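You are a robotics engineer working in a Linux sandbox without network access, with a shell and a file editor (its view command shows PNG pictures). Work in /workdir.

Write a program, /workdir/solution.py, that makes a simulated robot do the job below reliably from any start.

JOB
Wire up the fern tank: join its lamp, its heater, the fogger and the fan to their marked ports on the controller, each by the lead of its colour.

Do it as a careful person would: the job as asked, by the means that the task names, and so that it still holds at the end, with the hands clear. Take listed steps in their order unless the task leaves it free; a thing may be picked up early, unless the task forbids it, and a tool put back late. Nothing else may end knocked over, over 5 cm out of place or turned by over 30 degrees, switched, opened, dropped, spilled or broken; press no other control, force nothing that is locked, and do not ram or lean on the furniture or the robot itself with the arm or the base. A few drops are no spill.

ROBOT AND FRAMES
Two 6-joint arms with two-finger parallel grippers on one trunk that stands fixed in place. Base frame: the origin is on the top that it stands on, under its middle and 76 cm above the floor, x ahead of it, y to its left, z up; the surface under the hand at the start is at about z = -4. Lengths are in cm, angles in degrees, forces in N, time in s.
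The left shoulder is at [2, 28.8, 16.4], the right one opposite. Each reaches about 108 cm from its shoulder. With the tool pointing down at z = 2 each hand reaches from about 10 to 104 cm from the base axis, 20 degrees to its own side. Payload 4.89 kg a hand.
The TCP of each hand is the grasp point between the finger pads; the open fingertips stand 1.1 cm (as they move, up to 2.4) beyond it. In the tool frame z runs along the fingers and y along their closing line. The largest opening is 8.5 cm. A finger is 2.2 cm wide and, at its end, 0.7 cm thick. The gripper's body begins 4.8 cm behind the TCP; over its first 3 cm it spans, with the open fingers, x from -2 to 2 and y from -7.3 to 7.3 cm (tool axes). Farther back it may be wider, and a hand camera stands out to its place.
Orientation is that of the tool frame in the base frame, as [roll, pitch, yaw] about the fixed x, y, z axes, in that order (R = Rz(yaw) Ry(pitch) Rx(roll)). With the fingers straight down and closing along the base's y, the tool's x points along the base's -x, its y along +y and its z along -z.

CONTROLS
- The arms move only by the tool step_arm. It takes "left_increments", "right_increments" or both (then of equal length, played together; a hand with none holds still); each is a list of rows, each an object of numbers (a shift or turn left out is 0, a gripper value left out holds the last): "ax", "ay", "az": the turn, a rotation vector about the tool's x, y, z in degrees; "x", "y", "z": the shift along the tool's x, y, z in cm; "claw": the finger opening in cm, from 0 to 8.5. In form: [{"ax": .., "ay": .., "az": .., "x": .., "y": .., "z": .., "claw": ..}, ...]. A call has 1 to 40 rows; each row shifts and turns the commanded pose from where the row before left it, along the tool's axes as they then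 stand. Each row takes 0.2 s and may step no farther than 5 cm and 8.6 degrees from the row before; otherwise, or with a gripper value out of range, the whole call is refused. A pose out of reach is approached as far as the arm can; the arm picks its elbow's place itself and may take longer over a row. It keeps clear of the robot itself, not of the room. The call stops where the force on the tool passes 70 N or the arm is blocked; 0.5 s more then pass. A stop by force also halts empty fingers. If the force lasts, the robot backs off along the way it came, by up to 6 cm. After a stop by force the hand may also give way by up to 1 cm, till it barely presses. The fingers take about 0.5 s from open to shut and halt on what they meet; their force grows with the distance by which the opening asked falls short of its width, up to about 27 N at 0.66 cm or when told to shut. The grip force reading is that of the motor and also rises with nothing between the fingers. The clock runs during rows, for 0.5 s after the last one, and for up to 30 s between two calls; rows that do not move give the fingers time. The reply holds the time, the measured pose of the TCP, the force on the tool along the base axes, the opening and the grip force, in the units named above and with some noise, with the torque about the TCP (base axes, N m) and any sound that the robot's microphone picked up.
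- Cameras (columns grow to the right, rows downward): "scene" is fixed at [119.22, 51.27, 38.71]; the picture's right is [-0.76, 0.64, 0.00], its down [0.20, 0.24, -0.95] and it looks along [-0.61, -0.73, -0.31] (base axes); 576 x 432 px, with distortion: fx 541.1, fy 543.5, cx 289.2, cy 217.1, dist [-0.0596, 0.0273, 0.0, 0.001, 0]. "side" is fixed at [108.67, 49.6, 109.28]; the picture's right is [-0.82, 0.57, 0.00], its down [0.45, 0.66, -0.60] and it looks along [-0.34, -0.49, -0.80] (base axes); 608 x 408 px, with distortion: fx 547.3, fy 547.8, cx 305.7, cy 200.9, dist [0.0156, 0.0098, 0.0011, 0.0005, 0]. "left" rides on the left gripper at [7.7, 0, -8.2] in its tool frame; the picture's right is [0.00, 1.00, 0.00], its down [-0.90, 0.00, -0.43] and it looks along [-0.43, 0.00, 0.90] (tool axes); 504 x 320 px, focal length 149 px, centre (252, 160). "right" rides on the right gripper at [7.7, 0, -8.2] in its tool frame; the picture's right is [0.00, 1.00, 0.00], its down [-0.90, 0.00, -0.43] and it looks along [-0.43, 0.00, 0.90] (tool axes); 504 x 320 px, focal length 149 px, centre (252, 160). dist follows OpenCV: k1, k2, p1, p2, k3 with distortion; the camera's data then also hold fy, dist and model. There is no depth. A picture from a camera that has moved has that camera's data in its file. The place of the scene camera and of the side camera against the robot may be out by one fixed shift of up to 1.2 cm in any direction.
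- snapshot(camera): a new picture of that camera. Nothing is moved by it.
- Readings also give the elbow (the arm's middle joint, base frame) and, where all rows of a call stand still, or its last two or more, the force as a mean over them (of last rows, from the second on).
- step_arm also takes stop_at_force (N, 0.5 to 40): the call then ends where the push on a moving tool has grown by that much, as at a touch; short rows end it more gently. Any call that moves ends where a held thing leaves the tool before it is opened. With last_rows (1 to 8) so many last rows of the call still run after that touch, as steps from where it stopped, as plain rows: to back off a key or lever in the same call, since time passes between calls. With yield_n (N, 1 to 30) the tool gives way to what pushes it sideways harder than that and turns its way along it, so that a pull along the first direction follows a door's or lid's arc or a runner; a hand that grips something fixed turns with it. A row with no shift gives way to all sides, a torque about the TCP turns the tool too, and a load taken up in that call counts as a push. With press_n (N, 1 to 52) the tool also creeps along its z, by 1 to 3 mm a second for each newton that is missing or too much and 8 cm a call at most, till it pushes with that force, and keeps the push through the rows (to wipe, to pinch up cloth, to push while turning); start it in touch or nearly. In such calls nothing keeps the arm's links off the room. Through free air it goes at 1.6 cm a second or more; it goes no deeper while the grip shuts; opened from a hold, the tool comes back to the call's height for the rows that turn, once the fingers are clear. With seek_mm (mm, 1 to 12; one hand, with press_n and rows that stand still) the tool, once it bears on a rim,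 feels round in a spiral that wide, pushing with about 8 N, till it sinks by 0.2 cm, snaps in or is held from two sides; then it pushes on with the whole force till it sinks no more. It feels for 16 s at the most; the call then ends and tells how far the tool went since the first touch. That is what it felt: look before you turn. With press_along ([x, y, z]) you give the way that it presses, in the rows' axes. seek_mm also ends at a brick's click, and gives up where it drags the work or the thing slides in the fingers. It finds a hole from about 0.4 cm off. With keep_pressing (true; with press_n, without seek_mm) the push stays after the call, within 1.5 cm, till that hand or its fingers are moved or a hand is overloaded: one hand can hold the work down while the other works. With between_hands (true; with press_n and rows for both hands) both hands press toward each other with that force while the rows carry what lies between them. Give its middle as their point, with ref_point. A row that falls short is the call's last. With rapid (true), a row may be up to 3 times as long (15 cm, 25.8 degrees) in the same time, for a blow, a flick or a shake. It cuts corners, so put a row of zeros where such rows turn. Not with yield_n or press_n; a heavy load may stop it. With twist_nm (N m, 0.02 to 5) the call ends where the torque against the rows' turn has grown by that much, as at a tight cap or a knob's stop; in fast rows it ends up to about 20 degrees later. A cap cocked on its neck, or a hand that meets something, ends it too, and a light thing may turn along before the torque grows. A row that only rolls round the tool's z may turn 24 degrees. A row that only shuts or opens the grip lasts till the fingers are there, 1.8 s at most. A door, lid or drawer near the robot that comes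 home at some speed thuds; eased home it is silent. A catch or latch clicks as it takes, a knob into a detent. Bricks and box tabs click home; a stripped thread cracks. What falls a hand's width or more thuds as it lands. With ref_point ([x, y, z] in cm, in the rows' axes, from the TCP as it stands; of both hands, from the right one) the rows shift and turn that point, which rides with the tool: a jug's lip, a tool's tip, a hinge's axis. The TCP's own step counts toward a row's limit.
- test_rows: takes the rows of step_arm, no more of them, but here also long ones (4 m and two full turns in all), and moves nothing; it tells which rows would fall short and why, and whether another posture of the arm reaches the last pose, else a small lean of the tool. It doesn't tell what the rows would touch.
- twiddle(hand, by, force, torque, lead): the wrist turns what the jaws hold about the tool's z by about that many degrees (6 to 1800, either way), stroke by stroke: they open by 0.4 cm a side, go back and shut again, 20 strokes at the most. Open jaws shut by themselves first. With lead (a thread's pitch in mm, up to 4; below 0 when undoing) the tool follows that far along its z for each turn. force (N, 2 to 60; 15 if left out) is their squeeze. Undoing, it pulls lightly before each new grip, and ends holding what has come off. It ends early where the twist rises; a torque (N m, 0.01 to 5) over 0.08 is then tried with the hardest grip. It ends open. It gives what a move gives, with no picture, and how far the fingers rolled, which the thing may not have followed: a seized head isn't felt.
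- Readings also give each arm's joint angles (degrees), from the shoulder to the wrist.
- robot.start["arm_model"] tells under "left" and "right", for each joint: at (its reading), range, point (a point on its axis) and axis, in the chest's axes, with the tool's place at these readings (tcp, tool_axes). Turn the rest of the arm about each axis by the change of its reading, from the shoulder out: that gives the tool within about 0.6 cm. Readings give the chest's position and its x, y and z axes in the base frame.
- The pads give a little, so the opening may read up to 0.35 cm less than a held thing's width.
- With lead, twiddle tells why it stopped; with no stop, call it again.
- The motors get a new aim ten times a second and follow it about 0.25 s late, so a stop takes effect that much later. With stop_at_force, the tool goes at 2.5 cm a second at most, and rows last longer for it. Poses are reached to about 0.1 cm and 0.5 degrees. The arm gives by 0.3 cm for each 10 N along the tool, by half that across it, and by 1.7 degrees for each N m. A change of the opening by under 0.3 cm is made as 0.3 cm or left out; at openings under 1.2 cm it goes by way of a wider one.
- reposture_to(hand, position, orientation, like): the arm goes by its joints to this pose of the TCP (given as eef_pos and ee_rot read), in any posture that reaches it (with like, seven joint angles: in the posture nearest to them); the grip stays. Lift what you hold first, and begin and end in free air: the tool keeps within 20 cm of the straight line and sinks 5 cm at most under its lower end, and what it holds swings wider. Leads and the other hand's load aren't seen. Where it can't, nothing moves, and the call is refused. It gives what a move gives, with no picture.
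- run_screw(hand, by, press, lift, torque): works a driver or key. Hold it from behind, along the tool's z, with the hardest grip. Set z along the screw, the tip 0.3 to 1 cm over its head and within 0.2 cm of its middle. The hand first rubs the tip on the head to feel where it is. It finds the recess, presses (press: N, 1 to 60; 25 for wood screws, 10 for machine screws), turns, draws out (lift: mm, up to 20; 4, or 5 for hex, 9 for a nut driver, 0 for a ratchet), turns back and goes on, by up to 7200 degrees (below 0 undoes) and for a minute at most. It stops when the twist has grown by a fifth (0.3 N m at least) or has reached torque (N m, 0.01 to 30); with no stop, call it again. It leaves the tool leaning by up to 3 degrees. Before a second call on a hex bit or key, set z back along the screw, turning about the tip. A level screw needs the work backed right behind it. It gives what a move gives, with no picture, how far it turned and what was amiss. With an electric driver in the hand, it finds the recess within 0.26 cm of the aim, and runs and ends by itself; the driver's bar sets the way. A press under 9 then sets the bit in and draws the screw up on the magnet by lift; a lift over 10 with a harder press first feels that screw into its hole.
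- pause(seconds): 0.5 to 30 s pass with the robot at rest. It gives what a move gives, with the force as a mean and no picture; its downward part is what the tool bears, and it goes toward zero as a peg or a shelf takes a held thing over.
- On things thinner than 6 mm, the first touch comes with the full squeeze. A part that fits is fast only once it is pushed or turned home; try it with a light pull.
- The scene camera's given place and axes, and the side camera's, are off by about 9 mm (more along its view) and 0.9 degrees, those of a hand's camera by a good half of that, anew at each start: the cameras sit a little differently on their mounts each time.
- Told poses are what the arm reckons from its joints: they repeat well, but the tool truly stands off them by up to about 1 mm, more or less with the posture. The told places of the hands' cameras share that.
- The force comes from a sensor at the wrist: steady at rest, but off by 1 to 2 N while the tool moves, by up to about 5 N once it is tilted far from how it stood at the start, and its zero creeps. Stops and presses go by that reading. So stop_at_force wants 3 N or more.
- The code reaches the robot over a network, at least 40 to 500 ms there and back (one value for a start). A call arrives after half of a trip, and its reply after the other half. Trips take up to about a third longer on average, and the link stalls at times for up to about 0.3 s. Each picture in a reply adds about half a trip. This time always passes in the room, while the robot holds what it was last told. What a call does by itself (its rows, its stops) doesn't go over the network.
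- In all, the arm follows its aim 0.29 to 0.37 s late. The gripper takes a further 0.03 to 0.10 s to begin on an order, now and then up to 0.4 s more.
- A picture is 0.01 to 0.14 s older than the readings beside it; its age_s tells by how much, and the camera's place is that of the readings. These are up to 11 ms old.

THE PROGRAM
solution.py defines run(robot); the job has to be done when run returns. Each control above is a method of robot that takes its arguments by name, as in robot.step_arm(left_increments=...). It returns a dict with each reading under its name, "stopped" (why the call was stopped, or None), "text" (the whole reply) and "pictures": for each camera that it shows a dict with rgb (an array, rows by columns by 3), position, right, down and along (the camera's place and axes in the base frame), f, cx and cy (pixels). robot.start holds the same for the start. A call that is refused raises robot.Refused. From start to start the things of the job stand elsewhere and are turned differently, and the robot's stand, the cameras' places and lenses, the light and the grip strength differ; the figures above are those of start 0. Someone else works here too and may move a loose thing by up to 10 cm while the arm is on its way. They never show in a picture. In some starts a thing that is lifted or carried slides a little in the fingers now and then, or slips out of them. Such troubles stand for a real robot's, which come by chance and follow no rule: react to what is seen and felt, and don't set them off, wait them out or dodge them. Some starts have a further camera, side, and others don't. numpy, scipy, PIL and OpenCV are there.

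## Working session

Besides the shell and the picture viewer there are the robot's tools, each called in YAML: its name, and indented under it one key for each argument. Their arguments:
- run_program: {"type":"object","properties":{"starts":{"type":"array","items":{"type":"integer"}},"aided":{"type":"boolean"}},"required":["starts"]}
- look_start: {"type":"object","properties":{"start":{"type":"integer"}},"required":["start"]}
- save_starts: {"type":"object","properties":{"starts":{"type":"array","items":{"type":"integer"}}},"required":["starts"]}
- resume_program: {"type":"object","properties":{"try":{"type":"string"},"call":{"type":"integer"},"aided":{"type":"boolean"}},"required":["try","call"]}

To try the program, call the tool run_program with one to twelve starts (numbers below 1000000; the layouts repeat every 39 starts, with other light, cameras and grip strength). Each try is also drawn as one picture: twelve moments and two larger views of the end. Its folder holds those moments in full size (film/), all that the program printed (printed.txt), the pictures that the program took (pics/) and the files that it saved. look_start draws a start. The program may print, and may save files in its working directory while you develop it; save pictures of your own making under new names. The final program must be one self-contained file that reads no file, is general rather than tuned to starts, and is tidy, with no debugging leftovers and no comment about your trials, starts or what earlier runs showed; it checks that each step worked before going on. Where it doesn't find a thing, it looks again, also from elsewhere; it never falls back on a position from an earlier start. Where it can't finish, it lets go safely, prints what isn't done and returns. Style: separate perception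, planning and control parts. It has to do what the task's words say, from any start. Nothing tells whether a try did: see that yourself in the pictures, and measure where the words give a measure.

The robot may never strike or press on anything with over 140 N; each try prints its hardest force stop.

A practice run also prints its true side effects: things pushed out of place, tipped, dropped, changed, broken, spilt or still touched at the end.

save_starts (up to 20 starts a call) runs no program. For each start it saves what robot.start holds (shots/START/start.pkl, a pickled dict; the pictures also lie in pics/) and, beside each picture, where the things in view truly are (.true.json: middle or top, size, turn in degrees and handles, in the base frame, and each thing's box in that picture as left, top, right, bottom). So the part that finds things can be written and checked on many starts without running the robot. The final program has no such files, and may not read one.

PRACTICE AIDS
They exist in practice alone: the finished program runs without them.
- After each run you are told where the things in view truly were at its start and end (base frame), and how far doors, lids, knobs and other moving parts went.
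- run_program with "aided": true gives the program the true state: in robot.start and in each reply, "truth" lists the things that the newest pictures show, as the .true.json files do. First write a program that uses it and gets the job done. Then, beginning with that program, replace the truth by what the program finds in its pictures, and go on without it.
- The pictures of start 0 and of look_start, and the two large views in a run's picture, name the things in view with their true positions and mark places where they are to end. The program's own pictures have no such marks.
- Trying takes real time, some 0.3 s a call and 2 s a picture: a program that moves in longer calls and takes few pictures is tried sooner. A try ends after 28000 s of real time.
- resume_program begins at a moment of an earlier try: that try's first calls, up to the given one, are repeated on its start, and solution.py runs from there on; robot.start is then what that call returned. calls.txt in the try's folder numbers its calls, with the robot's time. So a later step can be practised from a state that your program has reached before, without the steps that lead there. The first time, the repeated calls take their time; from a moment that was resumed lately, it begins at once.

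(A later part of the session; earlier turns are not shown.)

```bash
cd /workdir && ls && wc -l src/*.py && head -c 6000 runs/041_start28/printed.txt
```

```text
dev
old
pics
runs
shots
solution.py
src
start0
  121 src/a_base.py
  473 src/b_perc.py
  263 src/c_plan.py
  213 src/d_ctrl.py
  278 src/e_job.py
 1348 total
 FAKE YAW heater 6 59
 ! #61 insert  row 15  
 ! #63 insert snap  
 FAKE LEAD #74 yellow
 ! #90 insert  row 7 ( 
 ! #94 insert  row 5 ( 
 DRAW 94 False -1.8,-0.4,0.8
Taking the yellow lead again: the plug needs a better grasp.
 FAKE YAW controller's heater port -7 163
 ! #165 insert  row 13  
 ! #168 insert snap  
 FAKE YAW controller's fan port 13 206
 ! #208 insert  row 12  
 ! #215 insert  row 5 ( 
 DRAW 215 False -0.7,4.1,-0.9
 ! #217 insert  row 5 ( 
 ! #273 pick  row 5 ( 
 ! #274 pick  row 1 ( 
Taking the blue lead again: the fingers missed the plug.
 ! #284 pick  row 4 ( 
Taking the blue lead again: the fingers missed the plug.
 ! #295 pick  row 4 ( 
Taking the blue lead again: the fingers missed the plug.
 ! #306 pick  row 4 ( 
Taking the blue lead again: the fingers missed the plug.
 ! #321 pick  row 4 ( 
Taking the blue lead again: the fingers missed the plug.
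 ! #336 pick  row 4 ( 
Taking the blue lead again: the fingers missed the plug.
 ! #347 pick  row 5 ( 
Taking the blue lead again: the fingers missed the plug.
 ! #358 pick  row 4 ( 
Taking the green lead again: the fingers missed the plug.
 ! #369 pick  row 4 ( 
Taking the green lead again: the fingers missed the plug.
 ! #380 pick  row 4 ( 
Taking the green lead again: the fingers missed the plug.
 ! #391 pick  row 4 ( 
Taking the green lead again: the fingers missed the plug.
 ! #402 pick  row 4 ( 
Taking the green lead again: the fingers missed the plug.
 ! #413 pick  row 4 ( 
Taking the green lead again: the fingers missed the plug.
 ! #424 pick  row 4 ( 
Taking the green lead again: the fingers missed the plug.
 ! #451 pick  row 4 ( 
Taking the green lead again: the fingers missed the plug.
 ! #462 pick  row 4 ( 
Taking the green lead again: the fingers missed the plug.
 ! #473 pick  row 4 ( 
Taking the green lead again: the fingers missed the plug.
 ! #484 pick  row 5 ( 
Taking the green lead again: the fingers missed the plug.
 ! #495 pick  row 4 ( 
Taking the green lead again: the fingers missed the plug.
 ! #506 pick  row 4 ( 
Taking the green lead again: the fingers missed the plug.
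 ! #517 pick  row 5 ( 
Taking the green lead again: the fingers missed the plug.
Taking the yellow lead again: the plug needs a better grasp.
 ! #570 insert  row 17  
 ! #571 insert  row 8 ( 
 DRAW 572 True 0.1,-0.5,0.2
Taking the yellow lead again: the plug does not go into the lamp.
 DRAW 613 True 0.0,0.0,0.0
Taking the yellow lead again: the plug does not go into the lamp.
 DRAG #626
Taking the yellow lead again: the plug could not be taken where it lay.
 DRAG #636
Taking the yellow lead again: the plug could not be taken where it lay.
 DRAG #646
Taking the yellow lead again: the plug could not be taken where it lay.
 DRAG #656
Taking the yellow lead again: the plug could not be taken where it lay.
 ! #668 pick  row 5 ( 
Taking the blue lead again: the fingers missed the plug.
 ! #679 pick  row 4 ( 
Taking the blue lead again: the fingers missed the plug.
 ! #690 pick  row 4 ( 
Taking the blue lead again: the fingers missed the plug.
 ! #701 pick  row 5 ( 
Taking the blue lead again: the plug needs a better grasp.
 FAKE YAW fogger -8 725
 ! #727 insert  row 13  
 ! #730 insert snap  
 FAKE YAW fan 7 748
 ! #750 insert  row 13  
 ! #752 insert snap  
No loose green plug is in sight.
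 DRAG #807
Taking the yellow lead again: the plug could not be taken where it lay.
 DRAG #817
Taking the yellow lead again: the plug could not be taken where it lay.
 DRAG #827
Taking the yellow lead again: the plug could not be taken where it lay.
 DRAG #837
Taking the yellow lead again: the plug could not be taken where it lay.
Taking the yellow lead again: the plug needs a better grasp.
 DRAW 884 True -0.2,-0.3,-0.9
Taking the yellow lead again: the plug does not go into the lamp.
 ! #891 lay_down  row 7 ( 
 DRAW 921 True -0.2,-0.7,-0.2
Taking the yellow lead again: the plug does not go into the lamp.
 ! #928 lay_down  row 7 ( 
Not done: no plug in the controller's fan port, the lamp.
end 1819.1 s 943 calls; filled 6
```

```bash
cd /workdir && cat src/e_job.py
```

```text
class Job:
    """The right hand plugs in the tank, which is out of the left one's reach; the left hand does the rest."""

    def __init__(self, robot):
        self.left = Hand(robot, "left", np.inf)
        self.right = Hand(robot, "right", ELBOW_CEILING)
        self.at_work = self.left
        self.bench = None

    def wire(self):
        """The place given with each socket only says where to begin looking for its plug."""
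        self.survey()
        ports, inlets, place = self.bench.ports, self.bench.inlets, self.bench.place
        self.connect(inlets["red"], place(19, 11, 0))
        self.connect(inlets["yellow"], place(19, 11, 0))
        self.connect(ports["yellow"], place(-21, 11, 0))
        self.connect(ports["red"], place(-25, 11, 0))
        for colour, rest in (("green", place(-42, 13, 0)), ("blue", place(-32, 9, 0))):
            self.draw_out(colour, rest)
            self.connect(ports[colour], place(-15, 11, 0))
        self.connect(inlets["blue"], place(-32, 11, 0))
        self.connect(inlets["green"], place(-38, 11, 0))
        self.inspect()
        for _ in range(REPAIR_ROUNDS):
            empty = [socket for socket in self.bench.sockets if not socket.filled]
            for socket in empty:
                self.connect(socket, socket.hole - 11 * level(socket.heading)[:, 0])
            if empty:
                self.inspect()

    def report(self):
        if self.bench is None:
            print("Not done: no lead is plugged in.")
        elif all(socket.filled for socket in self.bench.sockets):
            print("All four leads are plugged in at both ends.")
        else:
            print("Not done: no plug in the " + ", the ".join(s.name for s in self.bench.sockets if not s.filled) + ".")

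    def survey(self):
        hand = self.left
        hand.follow([Pose(np.array([55.0, 12.0, 20.0]), grip(-90, 0))])
        hand.calibrate()
        for stations in SURVEY_STATIONS:
            views = []
            for station in stations:
                hand.follow([Pose(np.array(station, float), grip(-90, 42))])
                views.append(hand.look())
            self.bench = find_bench(views)
            if self.bench:
                return self.sight_in(hand)
        raise Trouble("the marked sockets were not all found")

    def sight_in(self, hand):
        """Look at the sockets from several sides, to true up the camera's mount and their places."""
        hand.planner = Planner(hand.kinematics, self.bench, hand.joints)
        hand.mount = refine_mount(hand.mount, hand.look_from(SIGHTING_STATIONS), self.bench.sockets)

    def inspect(self):
        """A socket whose hole can be seen has lost its plug."""
        views = self.call_on(self.left).look_from(INSPECTION_STATIONS)
        for socket in self.bench.sockets:
            if any(sight_hole(view, socket, 0.7) is not None for view in views):
                socket.filled = False

    def call_on(self, hand):
        """Bring a hand to the bench; the other one leaves it first."""
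        if hand is not self.at_work:
            self.park()
            if hand is self.left:
                hand.follow([LEFT_GATE])
            elif hand.planner is not None:
                hand.take_posture(RIGHT_GATE)
            else:
                for k, joints in enumerate(route_under_shelf(hand.joints)):
                    hand.take_posture(joints)
                    if k == 0:
                        hand.set_opening(2.0)
                self.at_work = hand
                hand.calibrate()
                self.sight_in(hand)
            self.at_work = hand
        return hand

    def park(self):
        hand = self.at_work
        if hand is not None and hand.held is not None:
            self.let_go(hand)
        if hand is self.left:
            hand.follow([LEFT_GATE, LEFT_REST])
        elif hand is self.right:
            hand.travel(hand.planner.reachable(self.bench.place(12, 10, 20), self.bench.heading - 90, GRASP_TILT))
            hand.take_posture(RIGHT_GATE)
            hand.take_posture(RIGHT_REST)
        self.at_work = None

    def connect(self, socket, near):
        hand = self.call_on(self.right if socket.device == "tank" else self.left)
        self.handle(hand, socket.colour, near, lambda square: self.insert(hand, socket, square))

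    def draw_out(self, colour, rest):
        """Pull a lead by its near end until its far end is out from under the tank's leads."""
        hand, bench = self.call_on(self.left), self.bench

        def pull(_square):
            axes = grip(bench.heading + 180, GRASP_TILT)
            out = max(bench.local(hand.pose.position)[1] + 5, 9)
            hand.follow([Pose(bench.place(-42, out, 10), axes), Pose(bench.place(-47, 18, 33), axes)], 1.5)
            hand.follow([Pose(bench.place(-43, 22, 14), grip(bench.heading - 110, GRASP_TILT))], 2.0)
            self.lay_down(hand, rest, bench.heading - 100)

        self.handle(hand, colour, bench.place(-33, 9, 0), pull)

    def handle(self, hand, colour, near, action):
        """Pick up the loose plug nearest to a place and do something with it; start afresh after a mishap."""
        for tries_left in reversed(range(TRIES)):
            try:
                plug, views = self.find(hand, colour, near)
                if plug is None:
                    print(f"No loose {colour} plug is in sight.")
                    return
                near = plug.middle
                action(self.pick(hand, plug, views) or tries_left < 2)
                return
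            except Trouble as trouble:
                print(f"Taking the {colour} lead again: {trouble}.")
                if hand.held is not None:
                    near = self.let_go(hand)

    def find(self, hand, colour, near):
        """The loose plug nearest to a place, looked for there first and then farther and farther off."""
        along, out, _ = self.bench.local(near)
        for shift, lane in [(0, np.clip(out - 2, 9, 26)), *SEARCH_STEPS]:
            middle = np.clip(along + shift, -40, 14)
            side = 5 if self.bench.local(hand.pose.position)[0] > middle else -5
            views = hand.look_from([(middle + side, lane, 8, 0, 12), (middle - side, lane, 8, 0, 12)])
            plugs = views and find_plugs(views, colour, self.bench, self.bench.place(middle, lane, 0), 20)
            if plugs:
                return min(plugs[:2], key=lambda plug: np.linalg.norm(plug.middle - near)), views
        return None, []

    def pick(self, hand, plug, views):
        """Take a plug and lift it; tell whether the grasp is square."""
        for looks in range(4):
            grasp = hand.planner.grasp(plug, find_litter(views, plug.colour, self.bench, plug.middle, 4))
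            if grasp is None:
                self.drag_clear(hand, plug, views)
                raise Trouble("the plug could not be taken where it lay")
            if looks == 3 or looks and hand.pose.steps_to(grasp.above, 1.0, 8.0) < 1:
                break
            hand.travel(grasp.above)
            if abs(hand.opening - grasp.opening) > 0.3:
                hand.set_opening(grasp.opening)
            views = [*views, hand.look()]
            seen = find_plugs(views[-1:], plug.colour, self.bench, plug.middle, 4)
            if not seen:
                raise Trouble("the plug is no longer where it lay")
            plug = blend_fits(seen[0], plug)
        hand.follow([grasp.pose.toward(grasp.above, 0.5), grasp.pose.toward(grasp.above, 0.2)], 1.5)
        hand.feel_toward(grasp.pose, 0.3)
        hand.set_opening(0)
        hand.held, hand.colour = pinched(hand.pose, plug), plug.colour
        square = grasp.square and hand.pose.steps_to(grasp.pose, 0.3, 5.0) < 1
        if not hand.holds_plug:
            hand.release()
        hand.follow([grasp.above], 1.5)
        if not hand.holds_plug:
            raise Trouble("the fingers missed the plug")
        return square

    def drag_clear(self, hand, plug, views):
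        """Pull a plug by its cable toward the free lane."""
        grasp = hand.planner.cable_grasp(find_cable(views, plug, self.bench))
        if grasp is None:
            return
        along = np.clip(self.bench.local(plug.middle)[0], -38, 14)
        pull = self.bench.place(along, 12, plug.middle[2]) - plug.middle
        pulled = grasp.above.shifted(pull * min(1.0, 9 / np.linalg.norm(pull)))
        hand.travel(grasp.above)
        hand.set_opening(grasp.opening)
        hand.feel_toward(grasp.pose, 0.5)
        hand.set_opening(0)
        try:
            hand.follow([grasp.pose.toward(grasp.above, 0.6), pulled], 1.5)
        finally:
            hand.release()

    def insert(self, hand, socket, square):
        """Plug the held plug into a socket and leave it there; a plug that sticks half way is left too."""
        if not square:
            raise Trouble("the plug needs a better grasp")
        self.aim(hand, socket)
        at = hand.planner.way_in(hand.held, socket)
        approach = [at(-2.5, 0, 2.0)]
        for across, up in PUSH_OFFSETS:
            hand.follow([*approach, at(-1.7, 0, 0.3), at(-1.0, across, up)], 1.2)
            unloaded, approach = hand.force, []
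            socket.filled = hand.push_home(socket)
            entered = hand.depth(socket, hand.held.points(PLUG_TIP)) > BARREL_LENGTH / 2
            stuck = not socket.filled and not hand.draw_back([at(-1.3, across, up), at(-1.6, 0, 1.5)], unloaded)
            if stuck:
                hand.move(at(0.3, across, up))
                socket.filled = hand.push_home(socket)
            if socket.filled or stuck:
                hand.release(2.4)
                hand.move(at(-1.5, 0, 3.5))
                return
            if entered or not hand.holds_plug:
                break
        hand.follow([at(-3, 0, 3)], 1.2)
        raise Trouble(f"the plug does not go into the {socket.name}")

    def aim(self, hand, socket):
        """With the plug in hand, measure the hole from both sides and check the plug's place in the fingers."""
        rise = socket.hole[2] + 6 - hand.pose.position[2]
        if rise > 8:
            heading = hand.pose.carrying(hand.held).heading
            hand.travel(hand.planner.reachable(hand.pose.position + rise * UP, heading, GRASP_TILT))
        for sightings, noise in ((2, 12), (2, 3), (2, 3), (1, 3)):
            viewpoints = [hand.planner.viewpoint(hand.held, socket, side) for side in (-1, 1)]
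            views = []
            for pose in sorted(viewpoints, key=lambda pose: np.linalg.norm(pose.position - hand.pose.position)):
                hand.travel(pose, 2.0)
                views.append(hand.look())
            if not hand.holds_plug or sign_of_slide(views, socket.colour, hand.held) > 0.04:
                raise Trouble("the plug has slid in the fingers")
            expected, hole = socket.hole, measure_hole(views, socket, sightings)
            if hole is None:
                along = self.bench.local(expected)[0]
                views = hand.look_from([(along + side, 16, expected[2] + 10, 0, 45) for side in (-11, -3, 9)])
                find_socket_again(views, socket, self.bench)
                continue
            heading = measure_heading(views, Socket(socket.colour, hole, socket.heading), noise)
            self.bench.move_device(socket, hole, heading)
            if np.linalg.norm(hole - expected) < 1.2:
                return
        raise Trouble(f"the hole of the {socket.name} is not to be seen")

    def lay_down(self, hand, near, heading):
        """Lay the held plug on clear ground near a place, and tell where; two looks see round its own cable."""
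        along, out, _ = self.bench.local(near)
        views = []
        for shift in (3, 0):
            station = self.bench.place(along + shift, max(out, 11) + shift, 7)
            hand.travel(hand.planner.reachable(station, heading, 15), 2.0)
            views.append(hand.look())
        litter = np.vstack([find_litter([view], hand.colour, self.bench, near, 25) for view in views])
        pose = hand.planner.resting_pose(hand.held, near, heading, views[-1], litter)
        hand.travel(pose.shifted(2.5 * UP), 2.0)
        hand.feel_toward(pose.shifted(0.1 * UP), 0.5)
        place = hand.pose.points(hand.held.position)
        hand.release()
        hand.follow([pose.shifted(5 * UP)], 1.5)
        return place

    def let_go(self, hand):
        """Free the hand of whatever it still holds, and tell where the plug should now be."""
        plug = hand.pose.carrying(hand.held)
        try:
            if hand.opening > 0.2:
                return self.lay_down(hand, plug.position, plug.heading)
        except Trouble:
            if hand.held is not None and hand.opening > 0.2:
                hand.feel_toward(hand.pose.shifted((TABLE_Z - hand.pose.position[2]) * UP), 1.0)
        hand.release()
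        hand.move(hand.pose.shifted(4 * UP))
        return plug.position


def run(robot):
    job = Job(robot)
    for part in (job.wire, job.park):
        try:
            part()
        except Trouble as trouble:
            print(f"Stopped: {trouble}.")
    job.report()
```

```bash
cd /workdir && cat src/d_ctrl.py
```

```text
# ---------------------------------------------------------------------------
# Control
# ---------------------------------------------------------------------------

TOUCH_FORCE = 5.0
PUSH_FORCE = 18.0
ROCK_FORCE = 20.0
PULL_FORCE = 8.0
ARM_GIVE = 0.03
PUSH_DEPTH = 2.5
TIPPING_HEIGHT = 8.0
# Across and up from the hole; a plug's tip droops a little.
PUSH_OFFSETS = [(0, 0.1), (0, 0.5), (0, -0.3), (0.4, 0.1), (-0.4, 0.1)]
# Turns about the plug's axes, each from where the one before ended.
ROCK_SWINGS = [(0, 6, 0), (0, -12, 0), (0, 6, 6), (0, 0, -12), (0, 0, 6)]
TRIES = 7
REPAIR_ROUNDS = 2


def shift_row(shift):
    return dict(zip("xyz", map(float, shift)))


class Hand:
    """One arm with its gripper and camera."""

    def __init__(self, robot, side, elbow_ceiling):
        self.robot, self.side, self.reply = robot, side, robot.start
        self.kinematics = Kinematics(robot.start["arm_model"][side], np.array(robot.start["chest position"]),
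                                     elbow_ceiling)
        self.mount = Pose(CAMERA_PLACE, CAMERA_AXES)
        self.planner = None
        self.held, self.colour, self.latched = None, None, False

    def reading(self, name):
        return np.array(self.reply[f"{self.side}_{name}"], float)

    @property
    def pose(self):
        axes = Rotation.from_euler("xyz", self.reading("ee_rot"), degrees=True).as_matrix()
        return Pose(self.reading("eef_pos"), axes)

    @property
    def joints(self):
        return self.reading("joint angles")

    @property
    def force(self):
        return self.reading("contact_force")

    @property
    def opening(self):
        return float(self.reading("width"))

    @property
    def holds_plug(self):
        return self.held is not None and abs(self.opening - PLUG_WIDTH) < 0.25

    def step(self, rows, **options):
        try:
            self.reply = self.robot.step_arm(**{f"{self.side}_increments": rows}, **options)
        except self.robot.Refused as refusal:
            raise Trouble(f"a move was refused: {refusal}") from refusal
        heard = str(self.reply.get("heard"))
        if "snap" in heard or "pop" in heard:
            self.latched = heard.rfind("snap") > heard.rfind("pop")
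        return self.reply["stopped"]

    def rows_through(self, poses, shift, angle):
        """Rows that lead through the poses with a soft start and end, at most `shift` and `angle` each."""
        poses = [self.pose, *poses]
        marks = np.cumsum([0.0] + [a.steps_to(b, shift, angle) + 1e-6 for a, b in zip(poses, poses[1:])])
        count = int(marks[-1]) + 3
        speeds = np.minimum(1.0, np.minimum(np.arange(count) + 0.5, count - 0.5 - np.arange(count)) / 2)
        rows, last = [], poses[0]
        for index in np.interp(np.cumsum(speeds) / speeds.sum() * marks[-1], marks, np.arange(len(poses))):
            k = min(int(index), len(poses) - 2)
            pose = poses[k].toward(poses[k + 1], index - k)
            values = [*(last.axes.T @ (pose.position - last.position)), *turn_between(last.axes, pose.axes)]
            rows.append(dict(zip(("x", "y", "z", "ax", "ay", "az"), map(float, values))))
            last = pose
        return rows

    def follow(self, poses, shift=3.0, angle=7.0):
        way = [self.pose, *poses]
        for course in (poses, poses[-1:]):
            rows = self.rows_through(course, shift, angle)
            for first in range(0, len(rows), 40):
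                stopped = self.step(rows[first:first + 40])
                if "leant on" in self.reply["text"]:
                    self.back_off(way)
                    raise Trouble(f"the {self.side} arm met something")
                if stopped:
                    raise Trouble(f"the {self.side} arm {stopped}")
            if self.pose.steps_to(poses[-1], 1.5, 5.0) < 1:
                return
        raise Trouble(f"the {self.side} arm fell short")

    def back_off(self, way):
        """Go back a little along the way that the hand came."""
        gaps = np.array([self.pose.steps_to(pose, 4.0, 12.0) for pose in way])
        k = max((k for k in range(gaps.argmin()) if gaps[k] > 1), default=0)
        self.move(self.pose.toward(way[k], 1 / max(gaps[k], 1)))

    def move(self, pose):
        """A short, slow move whose end need not be exact."""
        self.step(self.rows_through([pose], 1.5, 5.0))

    def feel_toward(self, pose, shift):
        """Go toward a pose until something is touched."""
        self.step(self.rows_through([pose], shift, 5.0)[:40], stop_at_force=TOUCH_FORCE)

    def travel(self, goal, shift=3.0):
        self.follow(self.planner.path(self.joints, goal, self.opening), shift)

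    def take_posture(self, joints):
        self.follow(self.kinematics.poses(sweep(self.joints, joints)), 2.5, 4.0)

    def set_opening(self, opening):
        self.step([{"claw": float(opening)}])

    def release(self, opening=GRASP_OPENING):
        self.set_opening(opening)
        self.held = None

    def look(self):
        picture = self.robot.snapshot(camera=self.side)["pictures"][self.side]
        axes = np.array([picture["right"], picture["down"], picture["along"]]).T @ CAMERA_AXES.T
        return View(picture, Pose(np.array(picture["position"]) - axes @ CAMERA_PLACE, axes), self.mount, self.opening)

    def look_from(self, stations):
        """A picture from each (along, out, height, skew, tilt) before the bench that the hand can get to."""
        bench, views = self.planner.bench, []
        for along, out, height, skew, tilt in stations:
            try:
                goal = self.planner.reachable(bench.place(along, out, height), bench.heading - 90 + skew, tilt)
                path = self.planner.path(self.joints, goal, self.opening)
            except Trouble:
                continue
            self.follow(path)
            views.append(self.look())
        return views

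    def calibrate(self):
        """Find the camera's mount from the fingers' outline, against another background if it is faint."""
        home, fits = self.pose, []
        for spin in (0, 30, -30):
            if spin:
                self.follow([Pose(home.position, home.axes @ turn([0, 0, spin]))])
            views = []
            for opening in (8.5, 2.0):
                self.set_opening(opening)
                views.append(self.look())
            fits.append(calibrate_mount(views))
            self.mount, quality = max(fits, key=lambda fit: fit[1])
            if quality > 0.42:
                return

    def depth(self, socket, point):
        """How far a point of the tool stands beyond a socket's face."""
        return (self.pose.points(point) - socket.hole) @ level(socket.heading)[:, 0]

    def push(self, socket):
        """Push the held plug along its axis, only so far that a device cannot be tipped over."""
        count = max(1, round((PUSH_DEPTH - self.depth(socket, self.held.points(PLUG_TIP))) / 0.2))
        self.step([shift_row(0.2 * self.held.axes[:, 0])] * count, stop_at_force=PUSH_FORCE)

    def rock(self):
        """Press the held plug on while swinging it about its tip, one way after another, until it snaps in."""
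        for swing in ROCK_SWINGS:
            row = dict(zip(("ax", "ay", "az"), map(float, self.held.axes @ swing / 8)))
            self.step([row] * 8 + [{"x": 0.0}] * 2, press_n=ROCK_FORCE, press_along=self.held.axes[:, 0].tolist(),
                      ref_point=self.held.points(PLUG_TIP).tolist())
            if self.latched or not self.holds_plug:
                return

    def ease_off(self):
        """Take most of the push off the held plug."""
        axis = self.held.axes[:, 0]
        for _ in range(2):
            load = -self.force @ self.pose.axes @ axis
            if load > 8:
                self.step([shift_row(-ARM_GIVE * (load - 4) * axis)])

    def grip_farther_back(self, distance):
        """Shift the fingers back along a plug that stands in its socket."""
        self.set_opening(PLUG_WIDTH + 0.6)
        self.step([shift_row(-distance / 2 * self.held.axes[:, 0])] * 2)
        self.set_opening(0)

    def push_home(self, socket):
        """Push the held plug into a socket, with further goes if it sticks; tell whether it was heard to snap in."""
        self.latched = False
        self.push(socket)
        self.ease_off()
        fingers_touch = self.depth(socket, [-PAD_HALF_WIDTH, 0, fingertip_reach(PLUG_WIDTH)]) > -0.25
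        if not self.latched and self.holds_plug and fingers_touch:
            self.grip_farther_back(0.9)
            self.push(socket)
        if not self.latched and self.holds_plug:
            if socket.hole[2] > TIPPING_HEIGHT:
                self.push(socket)
            else:
                self.rock()
        self.ease_off()
        return self.latched

    def draw_back(self, poses, unloaded):
        """Draw the held plug back and up; tell whether it came free, rather than stick or bring the device along."""
        stopped = self.step(self.rows_through(poses, 0.5, 5.0), stop_at_force=PULL_FORCE)
        return not self.holds_plug or not stopped and np.linalg.norm(self.force - unloaded) < 2.5
```

```bash
cd /workdir && cat src/a_base.py src/c_plan.py
```

```text
"""Wire up the fern tank: plug each coloured lead into its device and its controller port.

The hand cameras find the coloured labels and the loose plugs. Each plug is pinched by its sides, the
socket's hole is measured with the plug in hand, and the plug is pushed in until it is heard to snap.
A last look over all sockets finds plugs that have come out again.

Units are cm, degrees and N. Positions are in the base frame unless a name says otherwise.
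"""
import itertools
from dataclasses import dataclass
from functools import lru_cache

import cv2
import numpy as np
from scipy import ndimage
from scipy.optimize import least_squares, minimize
from scipy.spatial.transform import Rotation

# ---------------------------------------------------------------------------
# Geometry of the kit and the hand
# ---------------------------------------------------------------------------

DEVICES = {"yellow": "lamp", "red": "heater", "blue": "fogger", "green": "fan"}
TANK_PARTS = ("lamp", "heater")

UP = np.array([0.0, 0.0, 1.0])
TABLE_Z = -4.0
BOARD_Z = -3.0
PLUG_WIDTH = 1.3
PLUG_LENGTH = 2.7
BARREL_LENGTH = 0.9
PLUG_TIP = np.array([PLUG_LENGTH / 2 + BARREL_LENGTH, 0.0, 0.0])
CABLE_WIDTH = 0.4
LABEL_HALF_WIDTH = 1.8
LABEL_BELOW = 1.3
LABEL_ABOVE = 2.3
LABEL_REGION = np.array([[15.0, -45.0, -1.2], [110.0, -8.0, 15.0]])
BOARD_OUTLINE = np.array([[-49.0, -11.5], [33.0, 17.5]])
HOUSINGS = {
    "port": np.array([[0.0, -3.0, -4.0], [10.0, 3.0, 3.9]]),
    "heater": np.array([[0.0, -4.6, -4.0], [10.0, 15.6, 16.7]]),
    "lamp": np.array([[0.0, -4.6, -16.0], [10.0, 15.6, 3.4]]),
    "fogger": np.array([[0.0, -4.6, -4.0], [10.0, 4.6, 15.3]]),
    "fan": np.array([[0.0, -4.6, -4.0], [10.0, 4.6, 11.1]]),
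}
PAD_HALF_WIDTH = 1.1
PAD_THICKNESS = 0.65
PAD_BEVEL = 0.18
CAMERA_PLACE = np.array([7.7, 0.0, -8.2])
CAMERA_AXES = Rotation.from_euler("zy", [90.0, -25.5], degrees=True).as_matrix()


def turn(rotation_vector):
    return Rotation.from_rotvec(rotation_vector, degrees=True).as_matrix()


def turn_between(first, second):
    """Rotation vector, in the axes of `first`, that takes it to `second`."""
    return Rotation.from_matrix(first.T @ second).as_rotvec(degrees=True)


def level(heading):
    """Axes of an upright thing whose x points along the heading."""
    return turn([0.0, 0.0, heading])


def wrap(angle):
    return (angle + 180.0) % 360.0 - 180.0


def box_corners(low, high):
    return np.array(list(itertools.product(*zip(low, high))), float)


@dataclass
class Pose:
    position: np.ndarray
    axes: np.ndarray

    @property
    def heading(self):
        return np.degrees(np.arctan2(self.axes[1, 0], self.axes[0, 0]))

    def shifted(self, shift):
        return Pose(self.position + shift, self.axes)

    def points(self, local):
        return self.position + np.asarray(local) @ self.axes.T

    def carrying(self, local):
        """The pose of a thing that is fixed to this frame."""
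        return Pose(self.points(local.position), self.axes @ local.axes)

    def toward(self, other, share):
        return Pose(self.position + share * (other.position - self.position),
                    self.axes @ turn(share * turn_between(self.axes, other.axes)))

    def steps_to(self, other, shift, angle):
        return max(np.linalg.norm(other.position - self.position) / shift,
                   np.linalg.norm(turn_between(self.axes, other.axes)) / angle)


def fingertip_reach(opening):
    """How far the fingertips stand beyond the TCP; the fingers swing on parallel links."""
    return np.sqrt(5.75 ** 2 - (opening / 2 - 0.57) ** 2) - 3.3


def finger_parts(opening):
    """Corners of the convex parts of both fingers and the palm, in tool axes."""
    inner, tip = opening / 2, fingertip_reach(opening)
    swing = np.arcsin(3.7 / 5.75) - np.arcsin((inner - 0.57) / 5.75)
    knuckle_y, knuckle_z = 3.75 + 3.15 * np.cos(swing), -8.6 + 3.15 * np.sin(swing)
    profiles = [
        (PAD_HALF_WIDTH, [(inner, tip), (inner + PAD_THICKNESS, tip), (inner, tip - 3.8), (inner + 0.8, tip - 3.8)]),
        (0.8, [(inner + 0.7, tip - 1.0), (inner + 1.3, tip - 1.4), (inner + 3.1, tip - 4.8), (inner + 0.5, tip - 5.0)]),
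        (1.2, [(inner + 3.1, tip - 4.8), (knuckle_y, knuckle_z), (3.0, -9.0), (inner + 1.5, tip - 5.0)]),
        (1.9, [(inner + 0.1, tip - 4.2), (inner + 1.3, tip - 4.2), (2.0, -7.0), (0.7, -7.0)]),
    ]
    return [np.array([[x, side * y, z] for x in (-half, half) for y, z in profile])
            for half, profile in profiles for side in (-1, 1)] + [box_corners([-2.5, -3, -8], [2.5, 3, -4.8])]



# ---------------------------------------------------------------------------
# Planning
# ---------------------------------------------------------------------------

GRASP_TILT = 30.0
GRASP_OPENING = 2.8
GRASP_SETBACK = 0.25
ELBOW_CEILING = 45.2
FOREARM_RADIUS = 6.3
NO_LITTER = np.zeros((0, 3))
ROLLS = sorted(range(-45, 46, 5), key=abs)


class Trouble(Exception):
    """A step did not work."""


@dataclass
class Grasp:
    """Only a square grasp holds a plug well enough to push it home."""
    pose: Pose
    above: Pose
    opening: float
    square: bool


def grip(heading, tilt, roll=0.0):
    """Tool axes facing along the heading, camera behind: leaning back by tilt and sideways by roll."""
    return level(heading) @ turn([roll, 0, 0]) @ np.diag([-1.0, 1.0, -1.0]) @ turn([0, -tilt, 0])


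def is_square(skew, roll, tilt):
    return tilt == GRASP_TILT and abs(roll) <= (10 if abs(skew) <= 8 else 5)


def posture(base, shoulder, elbow, pitch, side, spin):
    """Joint angles; pitch is how far the tool is raised from straight down."""
    return np.array([base, shoulder, 0.0, elbow, shoulder + elbow + pitch, side, spin])


# Skew, roll and tilt of the hand against a plug, best first.
GRASP_ANGLES = sorted(
    itertools.product((0, 8, -8, 16, -16, 24, -24), range(-25, 26, 5), np.arange(GRASP_TILT, -31, -15)),
    key=lambda a: (not is_square(*a), abs(a[0]) + 2 * abs(a[1]) + 2 * (GRASP_TILT - a[2])))

LEFT_GATE = Pose(np.array([48.0, 10.0, 22.0]), grip(-90, 10))
LEFT_REST = Pose(np.array([45.0, 55.0, 28.0]), grip(0, 0))
RIGHT_GATE = posture(18, 50, 58, 50, 90, 114)
RIGHT_REST = posture(-4, 50, 58, 50, 90, 114)

# Rows of positions from which the left hand looks for the bench, clear of the right hand.
SURVEY_STATIONS = [[(45, 2, 12), (62, 2, 12), (79, 2, 12)],
                   [(83, 0, 10), (70, 0, 10), (54, 0, 10), (38, 0, 10)],
                   [(40, 6, 16), (56, 6, 16), (72, 6, 16), (84, 6, 16)]]
# Along the bench, out from it, height, skew and tilt.
SIGHTING_STATIONS = [(-9, 8, 4, 25, 35), (-3, 5, 6, 0, 42), (5, 9, 3, 0, 12), (12, 6, 5, -25, 35)]
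INSPECTION_STATIONS = [(-30, 9, 8, 0, 12), (-17, 9, 8, 0, 12), (2, 8, 8, 0, 25), (4, 9, 17, 0, 35)]
# Where else to look for a plug: along the bench from where it was expected, and out from the bench.
SEARCH_STEPS = [(0, 24), (-16, 9), (16, 9), (-16, 24), (16, 24), (-32, 14), (32, 14)]


class Kinematics:
    MOVING = [0, 1, 3, 4, 5, 6]

    def __init__(self, model, chest, elbow_ceiling):
        self.zero, self.range = np.array(model["at"]), np.array(model["range"])
        self.pivots, self.axes = np.array(model["point"]) + chest, np.array(model["axis"])
        self.tool = Pose(np.array(model["tcp"]) + chest, np.array(model["tool_axes"]).T)
        self.elbow_ceiling = elbow_ceiling

    def forward(self, joints):
        """The tool's pose, and each moving joint's pivot and axis."""
        rotation, shift, pivots, axes = np.eye(3), np.zeros(3), [], []
        for k in self.MOVING:
            pivots.append(rotation @ self.pivots[k] + shift)
            axes.append(rotation @ self.axes[k] / np.linalg.norm(self.axes[k]))
            step = cv2.Rodrigues(axes[-1] * np.radians(joints[k] - self.zero[k]))[0]
            rotation, shift = step @ rotation, step @ (shift - pivots[-1]) + pivots[-1]
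        return Pose(rotation @ self.tool.position + shift, rotation @ self.tool.axes), np.array(pivots), np.array(axes)

    def solve(self, pose, near):
        """Joint angles for a pose, not fully stretched and with the elbow low enough; else None."""
        joints = np.array(near, float)
        for _ in range(60):
            reached, pivots, axes = self.forward(joints)
            error = np.append(pose.position - reached.position, 30 * cv2.Rodrigues(pose.axes @ reached.axes.T)[0])
            if np.linalg.norm(error) < 0.01:
                in_range = np.all((joints >= self.range[:, 0]) & (joints <= self.range[:, 1]))
                return joints if in_range and joints[3] > 24 and pivots[2, 2] < self.elbow_ceiling else None
            jacobian = np.vstack([np.cross(axes, reached.position - pivots).T, 30 * axes.T])
            change = np.degrees(jacobian.T @ np.linalg.solve(jacobian @ jacobian.T + np.eye(6), error))
            joints[self.MOVING] += change * min(1.0, 15 / np.abs(change).max())
            joints[3] = max(joints[3], 10.0)
        return None

    def poses(self, postures):
        return [self.forward(joints)[0] for joints in postures]


def sweep(first, last):
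    """The postures on the way while all joints move evenly from one posture to another."""
    return list(np.linspace(first, last, int(np.abs(last - first).max() / 2) + 2)[1:])


@lru_cache
def hand_points(opening):
    """Points over the surface of the hand and wrist, in tool axes."""
    parts = finger_parts(opening) + [box_corners([6.0, -2.0, -10.0], [9.4, 2.0, -7.0]),
                                     box_corners([-6.8, -2.0, -13.0], [-4.0, 2.0, -8.5])]
    points = [np.linspace(a, b, 4) for corners in parts for a, b in itertools.combinations(corners, 2)]
    angles = np.radians(np.arange(0, 360, 30))
    points += [np.c_[4.4 * np.cos(angles), 4.4 * np.sin(angles), 0 * angles + z] for z in range(-9, -31, -2)]
    return np.unique(np.vstack(points).round(1), axis=0)


def route_under_shelf(joints):
    """Postures that bring the right arm from between the wall, a bracket and the shelf to under that shelf."""
    base, shoulder, _, elbow, _, _, spin = joints
    if shoulder < -5:
        fold = [posture(base, shoulder, elbow + 15, 45, 80, spin), posture(base, shoulder, 156, 70, 70, 0),
                posture(-36, shoulder, 156, 70, 62, 0), posture(-36, -9, 156.5, 75, 62, 0),
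                posture(-22, 3, 156, 75, 62, 0), posture(0, 5, 148, 70, 62, 0)]
    else:
        fold = [posture(base, shoulder, elbow + 1, 25, 90, spin), posture(base, 4, 135, 65, 80, spin)]
    return fold + [posture(25, 6, 140, 65, 80, 10), posture(51, 8, 120, 20, 90, 30), posture(51, 30, 88, 0, 90, 40),
                   posture(51, 56, 48, 0, 90, 80), posture(24, 56, 48, 0, 90, 114)]


class Planner:
    """Finds poses and paths for one hand that are in reach and clear of the housings."""

    def __init__(self, kinematics, bench, seed):
        self.kinematics, self.bench, self.seed = kinematics, bench, seed

    def forearm_gap(self, postures):
        """How near the forearm's far end comes to a housing."""
        ends = np.array([self.kinematics.forward(joints)[1][3] for joints in postures])
        return self.bench.distance(ends).min() - FOREARM_RADIUS

    def solve(self, pose, near):
        joints = self.kinematics.solve(pose, near)
        return joints if joints is not None and self.forearm_gap([joints]) > 0.6 else None

    def reaches(self, *poses):
        return all(self.solve(pose, self.seed) is not None for pose in poses)

    def clearance(self, poses, opening):
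        points = hand_points(opening)
        return min(self.bench.distance(pose.points(points)).min() for pose in poses)

    def least_roll(self, poses_for):
        """The sideways lean nearest to none at which all of `poses_for(roll)` are in reach."""
        for roll in ROLLS:
            if self.reaches(*poses_for(roll)):
                return roll
        raise Trouble("a place is out of reach")

    def reachable(self, position, heading, tilt):
        """A pose in reach at the position, or else as little nearer to the robot as it takes."""
        for back, roll in itertools.product(range(0, 25, 4), ROLLS):
            pose = Pose(position - back * level(self.bench.heading)[:, 0], grip(heading, tilt, roll))
            if self.reaches(pose):
                return pose
        raise Trouble("a place is out of reach")

    def grasp(self, plug, litter, square_only=False):
        """The best way to take a plug; where another lead lies beside it, the fingertips stay above that."""
        beside = np.abs((litter - plug.middle) @ level(plug.heading) + [0.6, 0, 0])
        crowded = np.sum((beside[:, 0] < 1.3) & (beside[:, 1] < 2.0)) > 3
        for skew, roll, tilt in GRASP_ANGLES:
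            square = not crowded and is_square(skew, roll, tilt)
            if square_only and not square:
                break
            opening = GRASP_OPENING + abs(skew) / 60
            axes = grip(plug.heading + skew, tilt, roll)
            tips = np.vstack(finger_parts(opening - 0.6)[:2]) @ axes.T
            pinch = plug.middle - GRASP_SETBACK * level(plug.heading)[:, 0]
            position = pinch - axes @ [-0.1, 0, fingertip_reach(PLUG_WIDTH) - 0.5]
            position[2] = plug.middle[2] - PLUG_WIDTH / 2 + 0.1 + crowded * CABLE_WIDTH - tips[:, 2].min()
            pose = Pose(position, axes)
            above = pose.shifted(4.5 * level(plug.heading + skew) @ turn([roll, 0, 0]) @ UP)
            if self.clearance([pose, pose.toward(above, 0.5), above], opening) > 0.6 and self.reaches(pose, above):
                return Grasp(pose, above, opening, square)
        return None

    def cable_grasp(self, places):
        """A way to take a cable at the first of the places, each with its heading, that allows it."""
        grasps = (self.grasp(Plug("", place + (PLUG_WIDTH - CABLE_WIDTH) / 2 * UP, heading + flip, 1.0), NO_LITTER)
                  for place, heading in places for flip in (0, 180))
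        return next(filter(None, grasps), None)

    def resting_pose(self, held, near, heading, view, litter):
        """A pose that lays the held plug on clear ground near a place, to be taken squarely even if it turns."""
        along = np.clip(self.bench.local(near)[0], -42, 14) + np.arange(-4, 11, 2)
        places = np.array([self.bench.place(a, out, 0) for a in along for out in (7, 9, 11, 13, 22, 24, 26, 28)])
        places[:, 2] = self.bench.floor(places) + PLUG_WIDTH / 2
        room = np.linalg.norm(places[:, None] - litter, axis=2).min(1, initial=3.5)
        costs = np.linalg.norm((places - near)[:, :2], axis=1) - 12 * room + 15 * ~view.shows(places)
        options = itertools.product(range(len(places)), (0, 30, -30, 60, -60, 90, -90, 135, -135))
        for k, change in sorted(options, key=lambda o: costs[o[0]] + abs(o[1]) / 10)[:120]:
            axes = level(heading + change) @ held.axes.T
            pose = Pose(places[k] - axes @ held.position, axes)
            poses = pose, pose.shifted(5 * UP)
            sprung = [Plug("", places[k], heading + change + spring, 1.0) for spring in (-24, 24)]
            if (self.clearance(poses, GRASP_OPENING) > 1.5 and self.reaches(*poses)
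                    and all(self.grasp(plug, litter, square_only=True) for plug in sprung)):
                return pose
        raise Trouble("there is no room to lay the plug down")

    def viewpoint(self, held, socket, side):
        """A pose with the held plug beside a socket, from which the camera sees the hole past the fingers."""
        def pose(roll):
            axes = level(socket.heading) @ turn([roll, 0, 0])
            height = max(3.5, (2.5 - 4.2 * side * axes[2, 1]) / axes[2, 2])
            return holding_pose(held, socket.hole + axes @ [-2.8, 4.2 * side, height], socket.heading, roll)

        return pose(self.least_roll(lambda roll: [pose(roll)]))

    def way_in(self, held, socket):
        """A function that gives the tool's pose for a place of the held plug's tip: into, across and up from a hole."""
        def pose(offset, roll):
            return holding_pose(held, socket.hole + level(socket.heading) @ offset, socket.heading, roll)

        least = self.least_roll(lambda roll: [pose([1.2, 0, 0], roll), pose([-3, 0, 3], roll)])
        return lambda *offset: pose(offset, least)

    def path(self, joints, goal, opening):
        """Poses from the present posture to the goal; by way of the free lane if a housing is in the way."""
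        start = self.kinematics.forward(joints)[0]
        needed = min(1.5, self.clearance([start, goal], opening) - 0.2)
        for out in (None, 9.0, 14.0):
            stops = [start, goal] if out is None else [start, self.in_lane(start, out), self.in_lane(goal, out), goal]
            vias = [a.toward(b, share) for a, b in zip(stops, stops[1:])
                    for share in np.linspace(0, 1, int(a.steps_to(b, 6, 25)) + 2)[1:]]
            postures = [joints]
            for via in vias:
                solved = self.solve(via, postures[-1])
                if solved is not None:
                    postures += sweep(postures[-1], solved)
            poses = self.kinematics.poses(postures[1:])
            if (solved is not None and self.clearance(poses, opening) > needed
                    and self.forearm_gap(postures) > min(0.3, self.forearm_gap([joints]) - 0.1)):
                return poses
        raise Trouble("no clear path")

    def in_lane(self, pose, out):
        along, present, height = self.bench.local(pose.position)
        return Pose(self.bench.place(along, max(out, present), height), pose.axes)


def pinched(tool, plug):
    """Where a plug sits in the tool's axes once the pads have shut on its sides."""
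    x, _, z = tool.axes.T @ level(plug.heading)[:, 0]
    position = tool.axes.T @ (plug.middle - tool.position) * [1, 0, 1]
    return Pose(position, np.diag([-1.0, 1.0, -1.0]) @ turn([0, np.degrees(np.arctan2(z, -x)), 0]))


def holding_pose(held, tip, heading, roll):
    """The tool pose that puts the held plug's tip at a place, pointing level along the heading."""
    axes = level(heading) @ turn([roll, 0, 0]) @ held.axes.T
    return Pose(tip - axes @ held.points(PLUG_TIP), axes)
```

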